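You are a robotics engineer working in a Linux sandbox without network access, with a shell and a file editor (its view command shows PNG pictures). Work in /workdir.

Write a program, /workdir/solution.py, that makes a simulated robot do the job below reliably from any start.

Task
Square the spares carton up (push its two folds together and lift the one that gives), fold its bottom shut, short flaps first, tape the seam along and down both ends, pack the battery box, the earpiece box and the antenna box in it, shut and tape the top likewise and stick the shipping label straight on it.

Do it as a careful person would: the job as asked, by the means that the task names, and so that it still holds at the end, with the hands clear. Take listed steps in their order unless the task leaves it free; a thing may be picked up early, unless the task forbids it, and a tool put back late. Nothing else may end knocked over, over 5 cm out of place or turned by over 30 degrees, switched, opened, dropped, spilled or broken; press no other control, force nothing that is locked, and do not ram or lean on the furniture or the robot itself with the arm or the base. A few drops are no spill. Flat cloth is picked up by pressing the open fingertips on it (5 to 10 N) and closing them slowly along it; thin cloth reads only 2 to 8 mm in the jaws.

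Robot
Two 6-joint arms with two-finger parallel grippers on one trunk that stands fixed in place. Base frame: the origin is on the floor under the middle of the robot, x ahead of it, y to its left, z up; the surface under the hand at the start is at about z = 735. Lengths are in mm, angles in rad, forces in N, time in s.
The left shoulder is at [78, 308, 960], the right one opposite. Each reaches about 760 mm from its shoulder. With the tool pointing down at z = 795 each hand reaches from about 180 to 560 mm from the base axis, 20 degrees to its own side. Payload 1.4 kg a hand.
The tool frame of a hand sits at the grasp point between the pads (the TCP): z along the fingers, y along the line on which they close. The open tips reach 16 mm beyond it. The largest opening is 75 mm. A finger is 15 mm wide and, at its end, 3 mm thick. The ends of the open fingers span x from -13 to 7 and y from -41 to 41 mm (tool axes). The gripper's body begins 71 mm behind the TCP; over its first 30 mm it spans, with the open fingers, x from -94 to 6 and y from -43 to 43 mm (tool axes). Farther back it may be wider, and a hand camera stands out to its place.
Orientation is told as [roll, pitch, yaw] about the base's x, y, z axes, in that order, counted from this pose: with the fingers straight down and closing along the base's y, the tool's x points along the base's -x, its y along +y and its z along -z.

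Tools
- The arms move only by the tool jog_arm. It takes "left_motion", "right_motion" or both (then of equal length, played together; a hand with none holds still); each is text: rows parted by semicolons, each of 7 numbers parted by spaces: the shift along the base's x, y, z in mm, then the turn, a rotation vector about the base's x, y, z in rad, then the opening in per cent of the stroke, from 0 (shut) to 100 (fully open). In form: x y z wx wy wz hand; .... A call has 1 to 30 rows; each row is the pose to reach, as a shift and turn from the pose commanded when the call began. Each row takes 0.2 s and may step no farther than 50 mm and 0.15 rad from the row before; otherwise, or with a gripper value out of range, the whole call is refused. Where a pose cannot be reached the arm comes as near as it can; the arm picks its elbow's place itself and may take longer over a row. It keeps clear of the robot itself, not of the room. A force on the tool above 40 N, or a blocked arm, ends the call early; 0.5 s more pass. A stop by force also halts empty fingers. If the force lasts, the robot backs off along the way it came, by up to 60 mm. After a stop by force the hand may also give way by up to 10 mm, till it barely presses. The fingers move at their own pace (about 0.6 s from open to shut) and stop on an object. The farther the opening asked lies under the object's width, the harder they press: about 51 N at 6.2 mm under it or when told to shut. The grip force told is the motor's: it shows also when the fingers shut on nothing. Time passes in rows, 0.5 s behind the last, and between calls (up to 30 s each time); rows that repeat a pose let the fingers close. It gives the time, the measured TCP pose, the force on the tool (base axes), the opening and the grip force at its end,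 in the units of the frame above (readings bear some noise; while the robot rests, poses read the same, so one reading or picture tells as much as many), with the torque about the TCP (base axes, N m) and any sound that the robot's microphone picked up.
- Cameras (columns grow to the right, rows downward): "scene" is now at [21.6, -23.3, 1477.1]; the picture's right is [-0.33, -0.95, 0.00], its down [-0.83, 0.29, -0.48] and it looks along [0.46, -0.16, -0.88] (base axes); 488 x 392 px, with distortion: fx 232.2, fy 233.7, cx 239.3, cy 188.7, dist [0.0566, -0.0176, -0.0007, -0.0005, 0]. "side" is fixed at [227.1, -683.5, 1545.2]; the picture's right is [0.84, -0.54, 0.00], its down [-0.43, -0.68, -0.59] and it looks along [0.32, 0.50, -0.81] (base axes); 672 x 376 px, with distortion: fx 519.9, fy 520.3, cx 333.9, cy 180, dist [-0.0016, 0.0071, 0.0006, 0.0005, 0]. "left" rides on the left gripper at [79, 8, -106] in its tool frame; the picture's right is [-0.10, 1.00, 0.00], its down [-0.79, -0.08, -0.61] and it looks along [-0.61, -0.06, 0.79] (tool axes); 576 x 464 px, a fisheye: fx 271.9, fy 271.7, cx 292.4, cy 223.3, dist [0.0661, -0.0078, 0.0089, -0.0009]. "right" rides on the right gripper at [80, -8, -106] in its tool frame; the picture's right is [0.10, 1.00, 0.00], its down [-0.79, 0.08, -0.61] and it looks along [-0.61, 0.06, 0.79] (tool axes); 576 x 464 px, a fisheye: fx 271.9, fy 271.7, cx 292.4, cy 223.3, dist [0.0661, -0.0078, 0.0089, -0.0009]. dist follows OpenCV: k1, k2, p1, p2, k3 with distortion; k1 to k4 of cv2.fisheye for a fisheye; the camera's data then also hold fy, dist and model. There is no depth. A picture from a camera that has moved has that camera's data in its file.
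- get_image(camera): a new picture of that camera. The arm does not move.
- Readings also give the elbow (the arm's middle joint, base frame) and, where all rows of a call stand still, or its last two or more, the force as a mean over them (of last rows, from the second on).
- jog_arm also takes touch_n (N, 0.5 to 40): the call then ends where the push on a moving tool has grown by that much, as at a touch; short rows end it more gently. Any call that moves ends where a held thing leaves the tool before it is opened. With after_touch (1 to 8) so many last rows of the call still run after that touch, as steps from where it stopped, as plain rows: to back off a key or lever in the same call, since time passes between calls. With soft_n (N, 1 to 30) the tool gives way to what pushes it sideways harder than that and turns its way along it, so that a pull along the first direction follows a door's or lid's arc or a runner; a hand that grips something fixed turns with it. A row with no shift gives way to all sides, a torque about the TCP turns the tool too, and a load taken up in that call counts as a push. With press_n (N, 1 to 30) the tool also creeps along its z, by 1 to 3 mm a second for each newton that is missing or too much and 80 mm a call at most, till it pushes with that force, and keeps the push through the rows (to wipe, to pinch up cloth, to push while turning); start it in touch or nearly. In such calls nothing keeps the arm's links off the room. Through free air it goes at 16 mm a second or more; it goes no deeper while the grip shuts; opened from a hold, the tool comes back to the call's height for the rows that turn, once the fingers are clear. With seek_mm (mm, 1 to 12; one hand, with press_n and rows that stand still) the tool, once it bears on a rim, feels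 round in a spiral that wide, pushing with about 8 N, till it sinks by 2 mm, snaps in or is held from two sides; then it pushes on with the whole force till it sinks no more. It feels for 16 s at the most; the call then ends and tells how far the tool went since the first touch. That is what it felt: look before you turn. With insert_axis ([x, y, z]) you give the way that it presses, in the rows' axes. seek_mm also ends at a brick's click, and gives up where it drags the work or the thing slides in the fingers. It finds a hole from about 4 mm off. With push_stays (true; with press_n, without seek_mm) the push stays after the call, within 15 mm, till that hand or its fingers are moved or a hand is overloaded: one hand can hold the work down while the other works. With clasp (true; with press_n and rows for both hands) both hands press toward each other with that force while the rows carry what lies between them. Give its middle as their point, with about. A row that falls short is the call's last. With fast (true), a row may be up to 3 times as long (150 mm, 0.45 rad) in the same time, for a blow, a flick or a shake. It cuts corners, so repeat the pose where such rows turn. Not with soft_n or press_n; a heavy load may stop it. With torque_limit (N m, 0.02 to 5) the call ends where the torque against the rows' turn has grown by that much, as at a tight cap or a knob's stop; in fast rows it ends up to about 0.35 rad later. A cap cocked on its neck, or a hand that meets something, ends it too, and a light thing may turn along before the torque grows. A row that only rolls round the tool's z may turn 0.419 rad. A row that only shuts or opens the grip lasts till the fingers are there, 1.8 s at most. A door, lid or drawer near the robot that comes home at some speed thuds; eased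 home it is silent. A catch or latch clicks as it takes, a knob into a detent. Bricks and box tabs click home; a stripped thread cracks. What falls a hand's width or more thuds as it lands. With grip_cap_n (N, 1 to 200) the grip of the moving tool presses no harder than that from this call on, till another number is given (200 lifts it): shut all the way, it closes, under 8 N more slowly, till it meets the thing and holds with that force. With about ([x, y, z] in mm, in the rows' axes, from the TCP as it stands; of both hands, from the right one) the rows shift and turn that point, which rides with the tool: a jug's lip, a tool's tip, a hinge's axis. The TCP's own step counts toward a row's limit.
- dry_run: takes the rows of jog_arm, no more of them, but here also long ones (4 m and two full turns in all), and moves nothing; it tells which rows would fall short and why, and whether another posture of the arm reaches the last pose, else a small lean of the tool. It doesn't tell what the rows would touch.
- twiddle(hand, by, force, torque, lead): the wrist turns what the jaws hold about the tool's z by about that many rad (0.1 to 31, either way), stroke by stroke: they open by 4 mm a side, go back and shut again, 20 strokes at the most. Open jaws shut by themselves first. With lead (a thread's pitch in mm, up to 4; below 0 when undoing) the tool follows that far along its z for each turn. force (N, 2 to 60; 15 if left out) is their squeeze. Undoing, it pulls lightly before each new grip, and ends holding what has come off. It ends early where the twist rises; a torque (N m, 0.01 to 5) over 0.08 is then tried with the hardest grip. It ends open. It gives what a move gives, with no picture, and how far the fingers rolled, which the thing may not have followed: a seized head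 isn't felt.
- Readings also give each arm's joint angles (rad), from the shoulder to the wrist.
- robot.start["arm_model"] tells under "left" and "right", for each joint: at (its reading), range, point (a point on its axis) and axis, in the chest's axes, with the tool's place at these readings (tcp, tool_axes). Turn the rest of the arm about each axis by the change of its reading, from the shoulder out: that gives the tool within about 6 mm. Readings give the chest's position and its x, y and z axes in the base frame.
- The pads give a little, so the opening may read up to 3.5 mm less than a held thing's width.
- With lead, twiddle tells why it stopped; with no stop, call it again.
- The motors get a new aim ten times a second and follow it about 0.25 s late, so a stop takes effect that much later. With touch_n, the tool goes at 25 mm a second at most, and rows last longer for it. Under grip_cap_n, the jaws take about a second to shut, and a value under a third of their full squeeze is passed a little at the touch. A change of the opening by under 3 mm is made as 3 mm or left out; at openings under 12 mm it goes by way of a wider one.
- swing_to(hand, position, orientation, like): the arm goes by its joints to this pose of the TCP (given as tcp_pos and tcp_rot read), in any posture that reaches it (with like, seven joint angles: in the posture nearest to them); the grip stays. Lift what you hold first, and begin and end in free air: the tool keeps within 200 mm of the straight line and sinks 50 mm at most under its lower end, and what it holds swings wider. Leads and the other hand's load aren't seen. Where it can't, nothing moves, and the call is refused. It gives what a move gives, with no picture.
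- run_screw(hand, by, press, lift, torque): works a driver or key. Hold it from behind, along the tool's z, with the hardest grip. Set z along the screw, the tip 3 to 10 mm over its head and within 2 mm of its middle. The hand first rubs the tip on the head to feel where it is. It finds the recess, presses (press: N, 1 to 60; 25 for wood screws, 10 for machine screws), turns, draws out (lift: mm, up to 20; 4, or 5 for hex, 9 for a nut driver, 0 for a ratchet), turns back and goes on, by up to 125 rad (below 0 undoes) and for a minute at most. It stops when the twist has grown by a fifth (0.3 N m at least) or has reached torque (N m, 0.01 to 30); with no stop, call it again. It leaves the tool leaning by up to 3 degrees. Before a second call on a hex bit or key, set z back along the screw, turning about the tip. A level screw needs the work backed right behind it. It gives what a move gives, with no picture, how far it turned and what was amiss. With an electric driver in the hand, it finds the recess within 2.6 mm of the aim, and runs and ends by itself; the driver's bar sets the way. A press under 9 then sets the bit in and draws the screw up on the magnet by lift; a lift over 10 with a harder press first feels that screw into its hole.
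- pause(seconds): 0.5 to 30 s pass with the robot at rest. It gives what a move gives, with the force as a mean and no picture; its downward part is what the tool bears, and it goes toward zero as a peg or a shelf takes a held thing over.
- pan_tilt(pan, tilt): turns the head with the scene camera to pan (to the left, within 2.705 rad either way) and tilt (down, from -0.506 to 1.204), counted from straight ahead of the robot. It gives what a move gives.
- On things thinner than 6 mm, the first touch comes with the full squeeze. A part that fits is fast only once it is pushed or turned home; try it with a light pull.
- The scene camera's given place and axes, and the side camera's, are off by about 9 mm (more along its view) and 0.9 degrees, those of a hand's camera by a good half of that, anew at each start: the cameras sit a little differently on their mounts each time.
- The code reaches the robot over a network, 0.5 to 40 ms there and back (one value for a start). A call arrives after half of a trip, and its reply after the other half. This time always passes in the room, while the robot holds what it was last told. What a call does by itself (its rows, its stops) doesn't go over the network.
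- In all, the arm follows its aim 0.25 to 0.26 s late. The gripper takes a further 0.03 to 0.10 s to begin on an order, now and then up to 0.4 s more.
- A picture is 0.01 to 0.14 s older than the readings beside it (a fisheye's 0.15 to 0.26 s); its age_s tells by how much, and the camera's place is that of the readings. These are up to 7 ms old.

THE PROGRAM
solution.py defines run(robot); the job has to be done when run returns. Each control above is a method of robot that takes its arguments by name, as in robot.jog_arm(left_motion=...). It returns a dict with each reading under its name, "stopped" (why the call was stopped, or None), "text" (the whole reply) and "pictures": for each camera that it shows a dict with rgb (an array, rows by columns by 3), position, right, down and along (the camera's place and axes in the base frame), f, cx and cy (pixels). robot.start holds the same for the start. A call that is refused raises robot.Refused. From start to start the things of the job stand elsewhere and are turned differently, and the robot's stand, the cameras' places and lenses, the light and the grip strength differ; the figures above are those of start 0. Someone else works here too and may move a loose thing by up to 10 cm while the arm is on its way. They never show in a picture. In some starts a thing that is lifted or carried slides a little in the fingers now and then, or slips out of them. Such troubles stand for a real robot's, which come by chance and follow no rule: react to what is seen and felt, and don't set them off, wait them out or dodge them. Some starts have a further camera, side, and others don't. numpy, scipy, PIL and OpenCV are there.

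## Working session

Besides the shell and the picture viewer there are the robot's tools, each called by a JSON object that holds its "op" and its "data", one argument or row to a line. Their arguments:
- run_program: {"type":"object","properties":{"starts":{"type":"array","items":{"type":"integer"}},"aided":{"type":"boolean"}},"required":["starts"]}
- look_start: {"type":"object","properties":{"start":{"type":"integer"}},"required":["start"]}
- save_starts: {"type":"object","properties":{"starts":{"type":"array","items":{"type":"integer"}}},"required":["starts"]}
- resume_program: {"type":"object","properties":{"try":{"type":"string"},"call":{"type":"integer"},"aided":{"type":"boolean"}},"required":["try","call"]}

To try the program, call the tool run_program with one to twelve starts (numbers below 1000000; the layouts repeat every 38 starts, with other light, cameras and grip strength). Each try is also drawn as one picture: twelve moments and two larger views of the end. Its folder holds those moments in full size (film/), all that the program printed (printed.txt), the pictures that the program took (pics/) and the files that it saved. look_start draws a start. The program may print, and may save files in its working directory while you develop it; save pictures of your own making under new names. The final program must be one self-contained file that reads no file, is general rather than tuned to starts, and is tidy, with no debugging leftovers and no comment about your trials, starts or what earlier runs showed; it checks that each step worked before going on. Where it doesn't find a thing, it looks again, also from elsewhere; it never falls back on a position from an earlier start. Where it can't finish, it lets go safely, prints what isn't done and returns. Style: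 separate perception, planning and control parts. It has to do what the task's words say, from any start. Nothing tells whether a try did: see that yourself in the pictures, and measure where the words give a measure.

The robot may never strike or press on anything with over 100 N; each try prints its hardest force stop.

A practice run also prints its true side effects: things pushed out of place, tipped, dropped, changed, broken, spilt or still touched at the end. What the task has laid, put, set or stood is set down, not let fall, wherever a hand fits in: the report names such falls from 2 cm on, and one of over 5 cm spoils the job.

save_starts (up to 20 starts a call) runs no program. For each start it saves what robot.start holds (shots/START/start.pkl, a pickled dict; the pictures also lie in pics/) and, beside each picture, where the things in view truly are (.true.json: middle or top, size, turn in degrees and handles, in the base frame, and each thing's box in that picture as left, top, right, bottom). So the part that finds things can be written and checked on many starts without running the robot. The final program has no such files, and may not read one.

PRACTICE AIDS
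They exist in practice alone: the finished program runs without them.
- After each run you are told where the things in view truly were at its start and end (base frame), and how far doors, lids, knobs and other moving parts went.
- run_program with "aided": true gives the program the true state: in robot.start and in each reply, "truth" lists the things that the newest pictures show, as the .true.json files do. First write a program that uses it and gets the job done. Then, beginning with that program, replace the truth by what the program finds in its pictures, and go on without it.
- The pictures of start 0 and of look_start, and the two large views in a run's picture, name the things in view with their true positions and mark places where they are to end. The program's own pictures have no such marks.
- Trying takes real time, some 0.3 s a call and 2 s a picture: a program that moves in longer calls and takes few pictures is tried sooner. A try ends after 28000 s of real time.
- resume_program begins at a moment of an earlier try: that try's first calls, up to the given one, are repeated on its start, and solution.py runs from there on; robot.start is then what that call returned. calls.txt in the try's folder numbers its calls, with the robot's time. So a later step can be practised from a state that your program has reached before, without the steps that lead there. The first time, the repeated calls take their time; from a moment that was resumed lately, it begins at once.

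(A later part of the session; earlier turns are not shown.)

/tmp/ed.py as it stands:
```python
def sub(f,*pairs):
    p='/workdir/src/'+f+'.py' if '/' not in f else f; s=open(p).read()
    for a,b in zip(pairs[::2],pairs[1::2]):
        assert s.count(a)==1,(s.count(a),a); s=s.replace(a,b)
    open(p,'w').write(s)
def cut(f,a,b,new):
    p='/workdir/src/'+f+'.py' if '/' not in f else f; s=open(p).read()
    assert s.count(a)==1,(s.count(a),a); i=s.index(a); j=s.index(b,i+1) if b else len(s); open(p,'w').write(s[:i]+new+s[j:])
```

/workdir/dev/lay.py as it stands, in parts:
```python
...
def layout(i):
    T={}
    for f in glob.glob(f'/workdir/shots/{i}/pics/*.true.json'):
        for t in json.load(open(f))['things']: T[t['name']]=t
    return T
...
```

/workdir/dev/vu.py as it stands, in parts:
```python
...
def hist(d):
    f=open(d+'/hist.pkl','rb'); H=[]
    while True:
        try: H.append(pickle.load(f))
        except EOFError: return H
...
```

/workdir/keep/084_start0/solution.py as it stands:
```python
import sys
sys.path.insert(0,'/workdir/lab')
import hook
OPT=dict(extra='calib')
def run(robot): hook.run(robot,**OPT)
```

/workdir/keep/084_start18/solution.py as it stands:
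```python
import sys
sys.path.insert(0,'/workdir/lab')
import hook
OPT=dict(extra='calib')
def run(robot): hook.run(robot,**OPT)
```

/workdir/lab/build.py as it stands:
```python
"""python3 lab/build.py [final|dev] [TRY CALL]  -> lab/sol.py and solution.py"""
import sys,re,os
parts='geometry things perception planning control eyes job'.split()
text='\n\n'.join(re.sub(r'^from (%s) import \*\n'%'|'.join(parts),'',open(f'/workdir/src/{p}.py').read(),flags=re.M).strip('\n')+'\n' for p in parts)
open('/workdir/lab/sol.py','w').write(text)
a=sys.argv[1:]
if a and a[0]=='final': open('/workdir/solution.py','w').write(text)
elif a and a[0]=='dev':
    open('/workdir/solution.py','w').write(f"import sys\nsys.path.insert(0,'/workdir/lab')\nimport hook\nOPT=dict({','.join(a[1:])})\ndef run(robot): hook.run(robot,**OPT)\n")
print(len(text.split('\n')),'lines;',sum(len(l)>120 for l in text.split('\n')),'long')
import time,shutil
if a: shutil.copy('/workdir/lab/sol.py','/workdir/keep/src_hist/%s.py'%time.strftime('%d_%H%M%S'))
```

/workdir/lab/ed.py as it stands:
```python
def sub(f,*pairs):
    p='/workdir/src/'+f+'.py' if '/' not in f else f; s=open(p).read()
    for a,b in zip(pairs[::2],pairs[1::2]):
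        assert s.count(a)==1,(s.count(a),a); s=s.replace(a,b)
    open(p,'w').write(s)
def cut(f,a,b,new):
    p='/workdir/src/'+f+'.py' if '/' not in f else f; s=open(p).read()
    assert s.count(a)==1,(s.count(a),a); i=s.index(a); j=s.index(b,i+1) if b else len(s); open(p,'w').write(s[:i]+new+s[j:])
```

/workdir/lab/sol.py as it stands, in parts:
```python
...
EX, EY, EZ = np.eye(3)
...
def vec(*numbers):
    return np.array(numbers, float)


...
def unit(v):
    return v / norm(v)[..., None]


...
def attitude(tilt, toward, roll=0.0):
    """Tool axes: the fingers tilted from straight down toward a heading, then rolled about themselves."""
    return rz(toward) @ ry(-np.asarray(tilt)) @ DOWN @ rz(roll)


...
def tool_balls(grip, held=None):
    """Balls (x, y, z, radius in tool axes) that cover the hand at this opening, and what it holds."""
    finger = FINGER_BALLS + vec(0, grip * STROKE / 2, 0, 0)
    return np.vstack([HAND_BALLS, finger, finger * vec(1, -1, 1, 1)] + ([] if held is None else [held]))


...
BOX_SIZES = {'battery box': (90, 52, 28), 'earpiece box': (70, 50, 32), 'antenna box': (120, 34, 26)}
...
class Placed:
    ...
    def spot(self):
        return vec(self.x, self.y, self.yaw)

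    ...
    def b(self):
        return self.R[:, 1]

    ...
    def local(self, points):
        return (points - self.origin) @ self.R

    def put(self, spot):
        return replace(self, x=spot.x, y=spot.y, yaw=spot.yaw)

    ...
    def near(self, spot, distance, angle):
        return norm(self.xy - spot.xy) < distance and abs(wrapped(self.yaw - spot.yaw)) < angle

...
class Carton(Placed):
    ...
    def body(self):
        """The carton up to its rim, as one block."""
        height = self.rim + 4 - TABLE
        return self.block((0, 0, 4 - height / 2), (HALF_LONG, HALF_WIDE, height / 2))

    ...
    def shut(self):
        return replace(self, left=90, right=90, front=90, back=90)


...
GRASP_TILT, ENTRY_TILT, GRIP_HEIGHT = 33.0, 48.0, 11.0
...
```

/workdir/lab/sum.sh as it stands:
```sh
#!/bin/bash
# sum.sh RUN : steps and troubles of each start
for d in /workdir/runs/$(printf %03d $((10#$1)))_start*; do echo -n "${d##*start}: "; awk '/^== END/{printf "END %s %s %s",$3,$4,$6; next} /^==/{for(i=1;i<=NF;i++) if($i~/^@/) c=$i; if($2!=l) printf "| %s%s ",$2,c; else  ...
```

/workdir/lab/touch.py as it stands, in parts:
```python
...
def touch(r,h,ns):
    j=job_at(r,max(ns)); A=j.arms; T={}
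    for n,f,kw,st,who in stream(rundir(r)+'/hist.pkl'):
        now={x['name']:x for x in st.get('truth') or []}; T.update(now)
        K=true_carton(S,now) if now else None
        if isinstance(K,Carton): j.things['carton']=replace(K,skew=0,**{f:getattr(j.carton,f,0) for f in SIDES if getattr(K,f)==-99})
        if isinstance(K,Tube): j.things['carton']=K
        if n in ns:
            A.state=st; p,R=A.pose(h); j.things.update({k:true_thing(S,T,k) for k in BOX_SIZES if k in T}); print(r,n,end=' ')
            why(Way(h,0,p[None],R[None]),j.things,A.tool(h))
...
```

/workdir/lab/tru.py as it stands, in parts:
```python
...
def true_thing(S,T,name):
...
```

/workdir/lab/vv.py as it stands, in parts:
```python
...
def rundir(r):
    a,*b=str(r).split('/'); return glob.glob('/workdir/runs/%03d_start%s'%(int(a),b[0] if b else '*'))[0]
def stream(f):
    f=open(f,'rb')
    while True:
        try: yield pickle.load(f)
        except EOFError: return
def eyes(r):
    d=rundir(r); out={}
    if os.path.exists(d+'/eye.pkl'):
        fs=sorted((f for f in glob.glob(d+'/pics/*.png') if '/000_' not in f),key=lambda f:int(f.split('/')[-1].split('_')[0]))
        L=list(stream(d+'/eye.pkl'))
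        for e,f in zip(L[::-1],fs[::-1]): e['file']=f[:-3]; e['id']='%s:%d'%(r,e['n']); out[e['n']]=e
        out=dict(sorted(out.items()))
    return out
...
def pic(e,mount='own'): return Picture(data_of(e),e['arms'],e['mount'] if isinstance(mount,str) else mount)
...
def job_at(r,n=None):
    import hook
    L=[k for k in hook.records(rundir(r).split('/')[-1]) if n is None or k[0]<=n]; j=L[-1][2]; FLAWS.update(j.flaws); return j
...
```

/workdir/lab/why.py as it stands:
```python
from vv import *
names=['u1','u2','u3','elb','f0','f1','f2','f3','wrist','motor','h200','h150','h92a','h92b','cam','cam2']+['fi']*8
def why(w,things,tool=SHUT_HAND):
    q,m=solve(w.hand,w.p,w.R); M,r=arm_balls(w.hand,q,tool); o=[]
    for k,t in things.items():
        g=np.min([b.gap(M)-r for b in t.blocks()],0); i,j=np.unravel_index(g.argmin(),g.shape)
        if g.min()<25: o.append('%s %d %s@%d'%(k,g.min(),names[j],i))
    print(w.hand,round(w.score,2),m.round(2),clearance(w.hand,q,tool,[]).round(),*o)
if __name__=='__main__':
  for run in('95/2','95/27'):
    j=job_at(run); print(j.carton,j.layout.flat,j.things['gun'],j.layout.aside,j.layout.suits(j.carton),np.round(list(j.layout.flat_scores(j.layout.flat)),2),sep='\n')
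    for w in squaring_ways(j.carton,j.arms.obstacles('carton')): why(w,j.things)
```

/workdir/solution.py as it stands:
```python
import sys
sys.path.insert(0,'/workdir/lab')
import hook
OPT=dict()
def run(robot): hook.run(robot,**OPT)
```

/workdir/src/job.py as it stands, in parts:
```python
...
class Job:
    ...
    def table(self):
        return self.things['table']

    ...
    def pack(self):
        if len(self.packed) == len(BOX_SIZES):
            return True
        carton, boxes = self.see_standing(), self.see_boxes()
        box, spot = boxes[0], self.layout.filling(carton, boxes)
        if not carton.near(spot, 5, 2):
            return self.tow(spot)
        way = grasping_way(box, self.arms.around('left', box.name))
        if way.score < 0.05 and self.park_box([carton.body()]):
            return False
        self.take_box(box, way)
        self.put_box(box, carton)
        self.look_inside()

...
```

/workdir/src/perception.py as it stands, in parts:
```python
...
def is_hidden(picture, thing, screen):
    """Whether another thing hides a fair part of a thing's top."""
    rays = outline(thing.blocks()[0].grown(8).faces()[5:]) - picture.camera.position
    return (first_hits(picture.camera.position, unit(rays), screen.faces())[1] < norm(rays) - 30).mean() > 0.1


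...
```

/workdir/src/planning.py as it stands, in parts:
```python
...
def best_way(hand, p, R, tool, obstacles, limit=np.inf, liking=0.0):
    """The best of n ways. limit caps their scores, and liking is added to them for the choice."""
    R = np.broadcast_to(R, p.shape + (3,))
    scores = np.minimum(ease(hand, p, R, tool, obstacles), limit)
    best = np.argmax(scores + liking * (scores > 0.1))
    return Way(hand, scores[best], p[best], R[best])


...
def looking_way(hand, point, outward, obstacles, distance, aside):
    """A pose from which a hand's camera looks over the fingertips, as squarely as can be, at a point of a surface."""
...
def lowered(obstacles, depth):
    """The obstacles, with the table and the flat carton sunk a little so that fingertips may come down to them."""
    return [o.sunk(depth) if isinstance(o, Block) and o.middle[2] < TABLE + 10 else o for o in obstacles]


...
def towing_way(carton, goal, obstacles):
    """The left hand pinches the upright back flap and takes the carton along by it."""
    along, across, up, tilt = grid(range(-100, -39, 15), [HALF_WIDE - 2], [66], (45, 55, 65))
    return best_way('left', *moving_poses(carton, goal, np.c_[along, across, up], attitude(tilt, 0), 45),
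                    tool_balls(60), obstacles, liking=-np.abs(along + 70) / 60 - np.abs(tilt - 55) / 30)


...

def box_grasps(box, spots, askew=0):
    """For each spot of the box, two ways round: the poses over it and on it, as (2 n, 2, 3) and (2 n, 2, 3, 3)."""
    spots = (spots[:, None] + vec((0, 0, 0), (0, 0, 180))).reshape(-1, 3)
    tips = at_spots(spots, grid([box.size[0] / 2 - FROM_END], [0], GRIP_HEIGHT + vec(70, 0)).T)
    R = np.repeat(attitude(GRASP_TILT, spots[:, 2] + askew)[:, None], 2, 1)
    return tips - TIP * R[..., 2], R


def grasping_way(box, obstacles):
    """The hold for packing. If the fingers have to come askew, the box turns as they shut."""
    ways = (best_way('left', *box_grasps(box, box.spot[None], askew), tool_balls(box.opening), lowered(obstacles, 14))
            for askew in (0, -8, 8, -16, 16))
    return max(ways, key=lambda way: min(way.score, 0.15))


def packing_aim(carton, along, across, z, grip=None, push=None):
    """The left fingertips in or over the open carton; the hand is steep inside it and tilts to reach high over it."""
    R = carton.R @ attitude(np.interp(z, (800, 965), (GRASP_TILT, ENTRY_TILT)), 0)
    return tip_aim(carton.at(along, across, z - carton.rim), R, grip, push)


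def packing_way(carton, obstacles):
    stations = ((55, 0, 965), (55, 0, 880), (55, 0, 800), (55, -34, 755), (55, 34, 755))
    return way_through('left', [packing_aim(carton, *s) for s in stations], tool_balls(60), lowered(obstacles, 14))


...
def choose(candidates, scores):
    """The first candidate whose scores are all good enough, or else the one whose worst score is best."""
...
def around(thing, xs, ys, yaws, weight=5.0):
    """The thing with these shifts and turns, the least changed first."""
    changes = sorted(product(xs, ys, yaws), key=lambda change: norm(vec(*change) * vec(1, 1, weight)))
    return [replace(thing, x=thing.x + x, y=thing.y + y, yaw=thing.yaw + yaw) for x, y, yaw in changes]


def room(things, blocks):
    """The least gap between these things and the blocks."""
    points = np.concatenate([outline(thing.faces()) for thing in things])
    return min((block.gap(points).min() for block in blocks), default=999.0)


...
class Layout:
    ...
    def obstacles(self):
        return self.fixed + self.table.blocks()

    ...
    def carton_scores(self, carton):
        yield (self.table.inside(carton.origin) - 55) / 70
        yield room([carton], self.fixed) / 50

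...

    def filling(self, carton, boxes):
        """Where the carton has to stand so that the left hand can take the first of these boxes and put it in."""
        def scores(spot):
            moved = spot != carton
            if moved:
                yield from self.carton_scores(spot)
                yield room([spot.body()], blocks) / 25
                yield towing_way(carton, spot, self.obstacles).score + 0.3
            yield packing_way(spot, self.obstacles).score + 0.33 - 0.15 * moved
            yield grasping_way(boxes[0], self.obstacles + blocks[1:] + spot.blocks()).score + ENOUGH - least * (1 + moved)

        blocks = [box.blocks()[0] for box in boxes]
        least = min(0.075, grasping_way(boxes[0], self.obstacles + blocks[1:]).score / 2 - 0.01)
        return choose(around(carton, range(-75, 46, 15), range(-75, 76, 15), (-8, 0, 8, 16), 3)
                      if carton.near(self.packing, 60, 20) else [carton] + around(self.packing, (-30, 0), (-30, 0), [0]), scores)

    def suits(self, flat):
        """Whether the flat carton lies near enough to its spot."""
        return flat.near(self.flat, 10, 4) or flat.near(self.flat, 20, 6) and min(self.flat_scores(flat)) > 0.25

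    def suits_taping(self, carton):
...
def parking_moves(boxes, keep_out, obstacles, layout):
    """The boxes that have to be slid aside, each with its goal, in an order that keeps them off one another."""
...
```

```bash
cd /workdir && export OMP_NUM_THREADS=1 PYTHONPATH=$PYTHONPATH:lab:tmp && cat > tmp/e.py <<'E'
from ed import *
cut('planning','    def filling(','    def suits(self','''    def filling(self, carton, boxes):
        """Where the carton is to stand so that the left hand can take the first of these boxes and put it in."""
        def hand_scores(spot):
            yield packing_way(spot, self.obstacles).score
            yield grasping_way(boxes[0], others + spot.blocks()).score + 0.3 - min(without_carton, 0.2)

        def scores(spot):
            yield from self.carton_scores(spot)
            yield room([spot.body()], blocks) / 25
            yield from (score + 0.15 for score in hand_scores(spot))
            yield towing_way(carton, spot, self.obstacles).score + 0.3

        blocks = [box.blocks()[0] for box in boxes]
        others = self.obstacles + blocks[1:]
        without_carton = grasping_way(boxes[0], others).score
        if min(hand_scores(carton)) > 0.15:
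            return carton
        return choose(around(self.packing, range(-75, 46, 15), range(-75, 76, 15), (-8, 0, 8, 16), 3), scores)

''')
sub('job','carton.near(spot, 5, 2)','carton.near(spot, 12, 4)')
E
python3 tmp/e.py; python3 lab/build.py; cat > tmp/a.py <<'E'
from why import *
import time
for r,n in (('97/0',384),('97/18',399),('97/2',320),('97/6',290),('97/7',318)):
    j=job_at(r,n); E=eyes(r); e=E[min(k for k in E if k>n)]; P=pic(e)
    T={}
    for m,f,kw,st,who in stream(rundir(r)+'/hist.pkl'):
        if m<=e['n']+2: T.update({x['name']:x for x in st.get('truth') or []})
    boxes=[true_thing(S,T,k) for k in BOX_SIZES]; K=j.carton
    print(r,K.spot,j.layout.packing.spot,j.table.spot,[(b.spot,is_hidden(P,b,K)) for b in boxes])
    for i in range(3):
        t=time.time(); s=j.layout.filling(K,boxes[i:]); K=K.put(s)
        print('  ',s.spot,'%.1fs'%(time.time()-t),'pack %.2f'%packing_way(K,j.layout.obstacles).score,'grasp %.2f'%grasping_way(boxes[i],j.layout.obstacles+K.blocks()+[b.blocks()[0] for b in boxes[i+1:]]).score,
          'look %.2f'%looking_way('left',boxes[i].origin,unit(EZ+0.3*unit(np.r_[boxes[i].xy-K.xy,0])),j.layout.obstacles+K.blocks(),330,0.4).score)
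E
python3 tmp/a.py
```

```text
2823 lines; 16 long
97/0 [440.2 -99.6 -59.3] [ 430. -100.  -60.] [301.8 219.3  -0. ] [(array([549.,  84., -28.]), np.True_), (array([452., 139., 157.]), np.False_), (array([ 359.,  142., -113.]), np.False_)]
   [440.2 -99.6 -59.3] 0.0s pack 0.40 grasp 0.34 look 0.69
   [440.2 -99.6 -59.3] 0.0s pack 0.40 grasp 0.64 look 0.70
   [440.2 -99.6 -59.3] 0.0s pack 0.40 grasp 0.96 look 0.70
97/18 [453.9 -48.7 -55.1] [450. -55. -54.] [353.5 168.3  -0.1] [(array([561.,  21., -48.]), np.True_), (array([590., 133., -30.]), np.True_), (array([488., 130., 138.]), np.True_)]
   [453.9 -48.7 -55.1] 0.0s pack 0.46 grasp -0.15 look 0.65
   [453.9 -48.7 -55.1] 0.0s pack 0.46 grasp 0.53 look 0.68
   [450. -55. -46.] 0.1s pack 0.55 grasp 0.21 look 0.70
97/2 [419.4 -96.4 -61. ] [ 410. -100.  -60.] [300.9 218.1  -0. ] [(array([456., 165.,   8.]), np.False_), (array([349., 136., -83.]), np.False_), (array([559., 100., 176.]), np.False_)]
   [419.4 -96.4 -61. ] 0.0s pack 0.46 grasp 0.33 look 0.70
   [419.4 -96.4 -61. ] 0.0s pack 0.46 grasp 0.97 look 0.70
   [419.4 -96.4 -61. ] 0.0s pack 0.46 grasp 0.51 look 0.68
97/6 [438.2 -92.9 -63.6] [ 430. -100.  -60.] [302.2 218.2  -0. ] [(array([360., 119., 116.]), np.False_), (array([460., 127., 117.]), np.False_), (array([567., 146., -29.]), np.False_)]
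   [438.2 -92.9 -63.6] 0.0s pack 0.46 grasp 0.58 look 0.70
   [438.2 -92.9 -63.6] 0.0s pack 0.46 grasp 0.57 look 0.70
   [438.2 -92.9 -63.6] 0.0s pack 0.46 grasp 0.41 look 0.69
97/7 [440.  -91.9 -62.3] [ 430. -100.  -60.] [304.6 271.2  -0.1] [(array([494., 168.,  29.]), np.False_), (array([579., 110., -59.]), np.True_), (array([386., 197.,  42.]), np.False_)]
   [440.  -91.9 -62.3] 0.0s pack 0.48 grasp 0.24 look 0.70
   [440.  -91.9 -62.3] 0.0s pack 0.48 grasp 0.78 look 0.68
   [440.  -91.9 -62.3] 0.0s pack 0.48 grasp 0.97 look 0.70
```

```bash
cd /workdir && export OMP_NUM_THREADS=1 PYTHONPATH=$PYTHONPATH:lab:tmp && cat > tmp/b.py <<'E'
from why import *
r,n='97/18',399
j=job_at(r,n); T={}
for m,f,kw,st,who in stream(rundir(r)+'/hist.pkl'):
    if m<=402: T.update({x['name']:x for x in st.get('truth') or []})
    if m in (70,100,130,200,300,380,390,402): print(m,[true_thing(S,T,k).spot for k in BOX_SIZES])
boxes=[true_thing(S,T,k) for k in BOX_SIZES]; j.things.update({b.name:b for b in boxes}); K=j.carton
for wo in ((),('carton',),('earpiece box','antenna box')):
    th={k:v for k,v in j.things.items() if k not in wo+('battery box',)}
    w=grasping_way(boxes[0],j.arms.obstacles('battery box',*wo)); why(w,th,tool_balls(100))
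print(K.local(boxes[0].origin), j.things['feeder'], j.things['leaflet'])
print(parking_moves(boxes,[K.body()],j.arms.obstacles('table',*BOX_SIZES),j.layout))
E
python3 tmp/b.py; lab/sum.sh 97 | grep "^18:" | cut -c1-900
```

```text
70 [array([454., -61., -18.]), array([604., -65., -56.]), array([442.,  84., 110.])]
100 [array([454., -61., -18.]), array([574., 126., -30.]), array([442.,  84., 110.])]
130 [array([454., -61., -18.]), array([590., 133., -30.]), array([529.,  58., 109.])]
200 [array([561.,  21., -48.]), array([590., 133., -30.]), array([488., 130., 138.])]
300 [array([561.,  21., -48.]), array([590., 133., -30.]), array([488., 130., 138.])]
380 [array([561.,  21., -48.]), array([590., 133., -30.]), array([488., 130., 138.])]
390 [array([561.,  21., -48.]), array([590., 133., -30.]), array([488., 130., 138.])]
402 [array([561.,  21., -48.]), array([590., 133., -30.]), array([488., 130., 138.])]
left -0.15 [-0.1  0. ] [181. 181.] table 10 fi@1 carton -22 fi@1
left -0.15 [-0.1  0. ] [181. 181.] table 10 fi@1
left -0.15 [-0.1  0. ] [181. 181.] table 10 fi@1 carton -22 fi@1
[   4.   127.7 -101. ] Feeder(x=720.0294271438188, y=51.96083337063089, yaw=17.345720871169355) Leaflet(x=725.081215326881, y=-257.62980259458345, yaw=3.5069314410456087)
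[]
18: @0 | 1@66 @74 @84 | 2@86 @96 @107 [the antenna box is not between the fingers.] @119 @130 @141 @152 @167 [a move ended early: stopped in row 2 (left hand): the force on the too] @184 @217 | 3@220 @227 | 4@229 @238 @248 @256 @264 @274 @284 | 5@286 @297 @351 | 6@356 @369 @395 | 7@399 [FALLBACK battery box] [FALLBACK battery box] [the left arm has no room to take the battery box.] @436 [FALLBACK battery box] [FALLBACK battery box] [the left arm has no room to take the battery box.] @473 [FALLBACK battery box] [FALLBACK battery box] [the left arm has no room to take the battery box.] END @510 t822 real950
```

```bash
cd /workdir && export OMP_NUM_THREADS=1 PYTHONPATH=$PYTHONPATH:lab:tmp && cat > tmp/e.py <<'E'
from ed import *
sub('planning','def box_grasps(box, spots, askew=0):','def box_grasps(box, spots, askew=0, tilt=GRASP_TILT):','attitude(GRASP_TILT, spots[:, 2] + askew)','attitude(tilt, spots[:, 2] + askew)')
cut('planning','def grasping_way(','def packing_aim','''def grasping_way(box, obstacles):
    """The hold for packing. If the fingers have to come askew, the box turns as they shut."""
    ways = (best_way('left', *box_grasps(box, box.spot[None], *hold), tool_balls(box.opening), lowered(obstacles, 14))
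            for hold in product((0, -8, 8, -16, 16), GRASP_TILT + vec(0, 6, 12)))
    return max(ways, key=lambda way: min(way.score, 0.15))


''')
E
python3 tmp/e.py; python3 lab/build.py; sed -i "s/for r,n in (('97\/0',384),.*/for r,n in (('97\/18',399),):/" tmp/a.py; python3 tmp/a.py
```

```text
2823 lines; 16 long
97/18 [453.9 -48.7 -55.1] [450. -55. -54.] [353.5 168.3  -0.1] [(array([561.,  21., -48.]), np.True_), (array([590., 133., -30.]), np.True_), (array([488., 130., 138.]), np.True_)]
   [435. -85. -54.] 0.5s pack 0.29 grasp 0.15 look 0.66
   [435. -85. -54.] 0.0s pack 0.29 grasp 0.53 look 0.68
   [435. -85. -54.] 0.0s pack 0.29 grasp 0.84 look 0.70
```

```bash
cd /workdir && python3 lab/build.py dev
```

```text
2823 lines; 16 long
```

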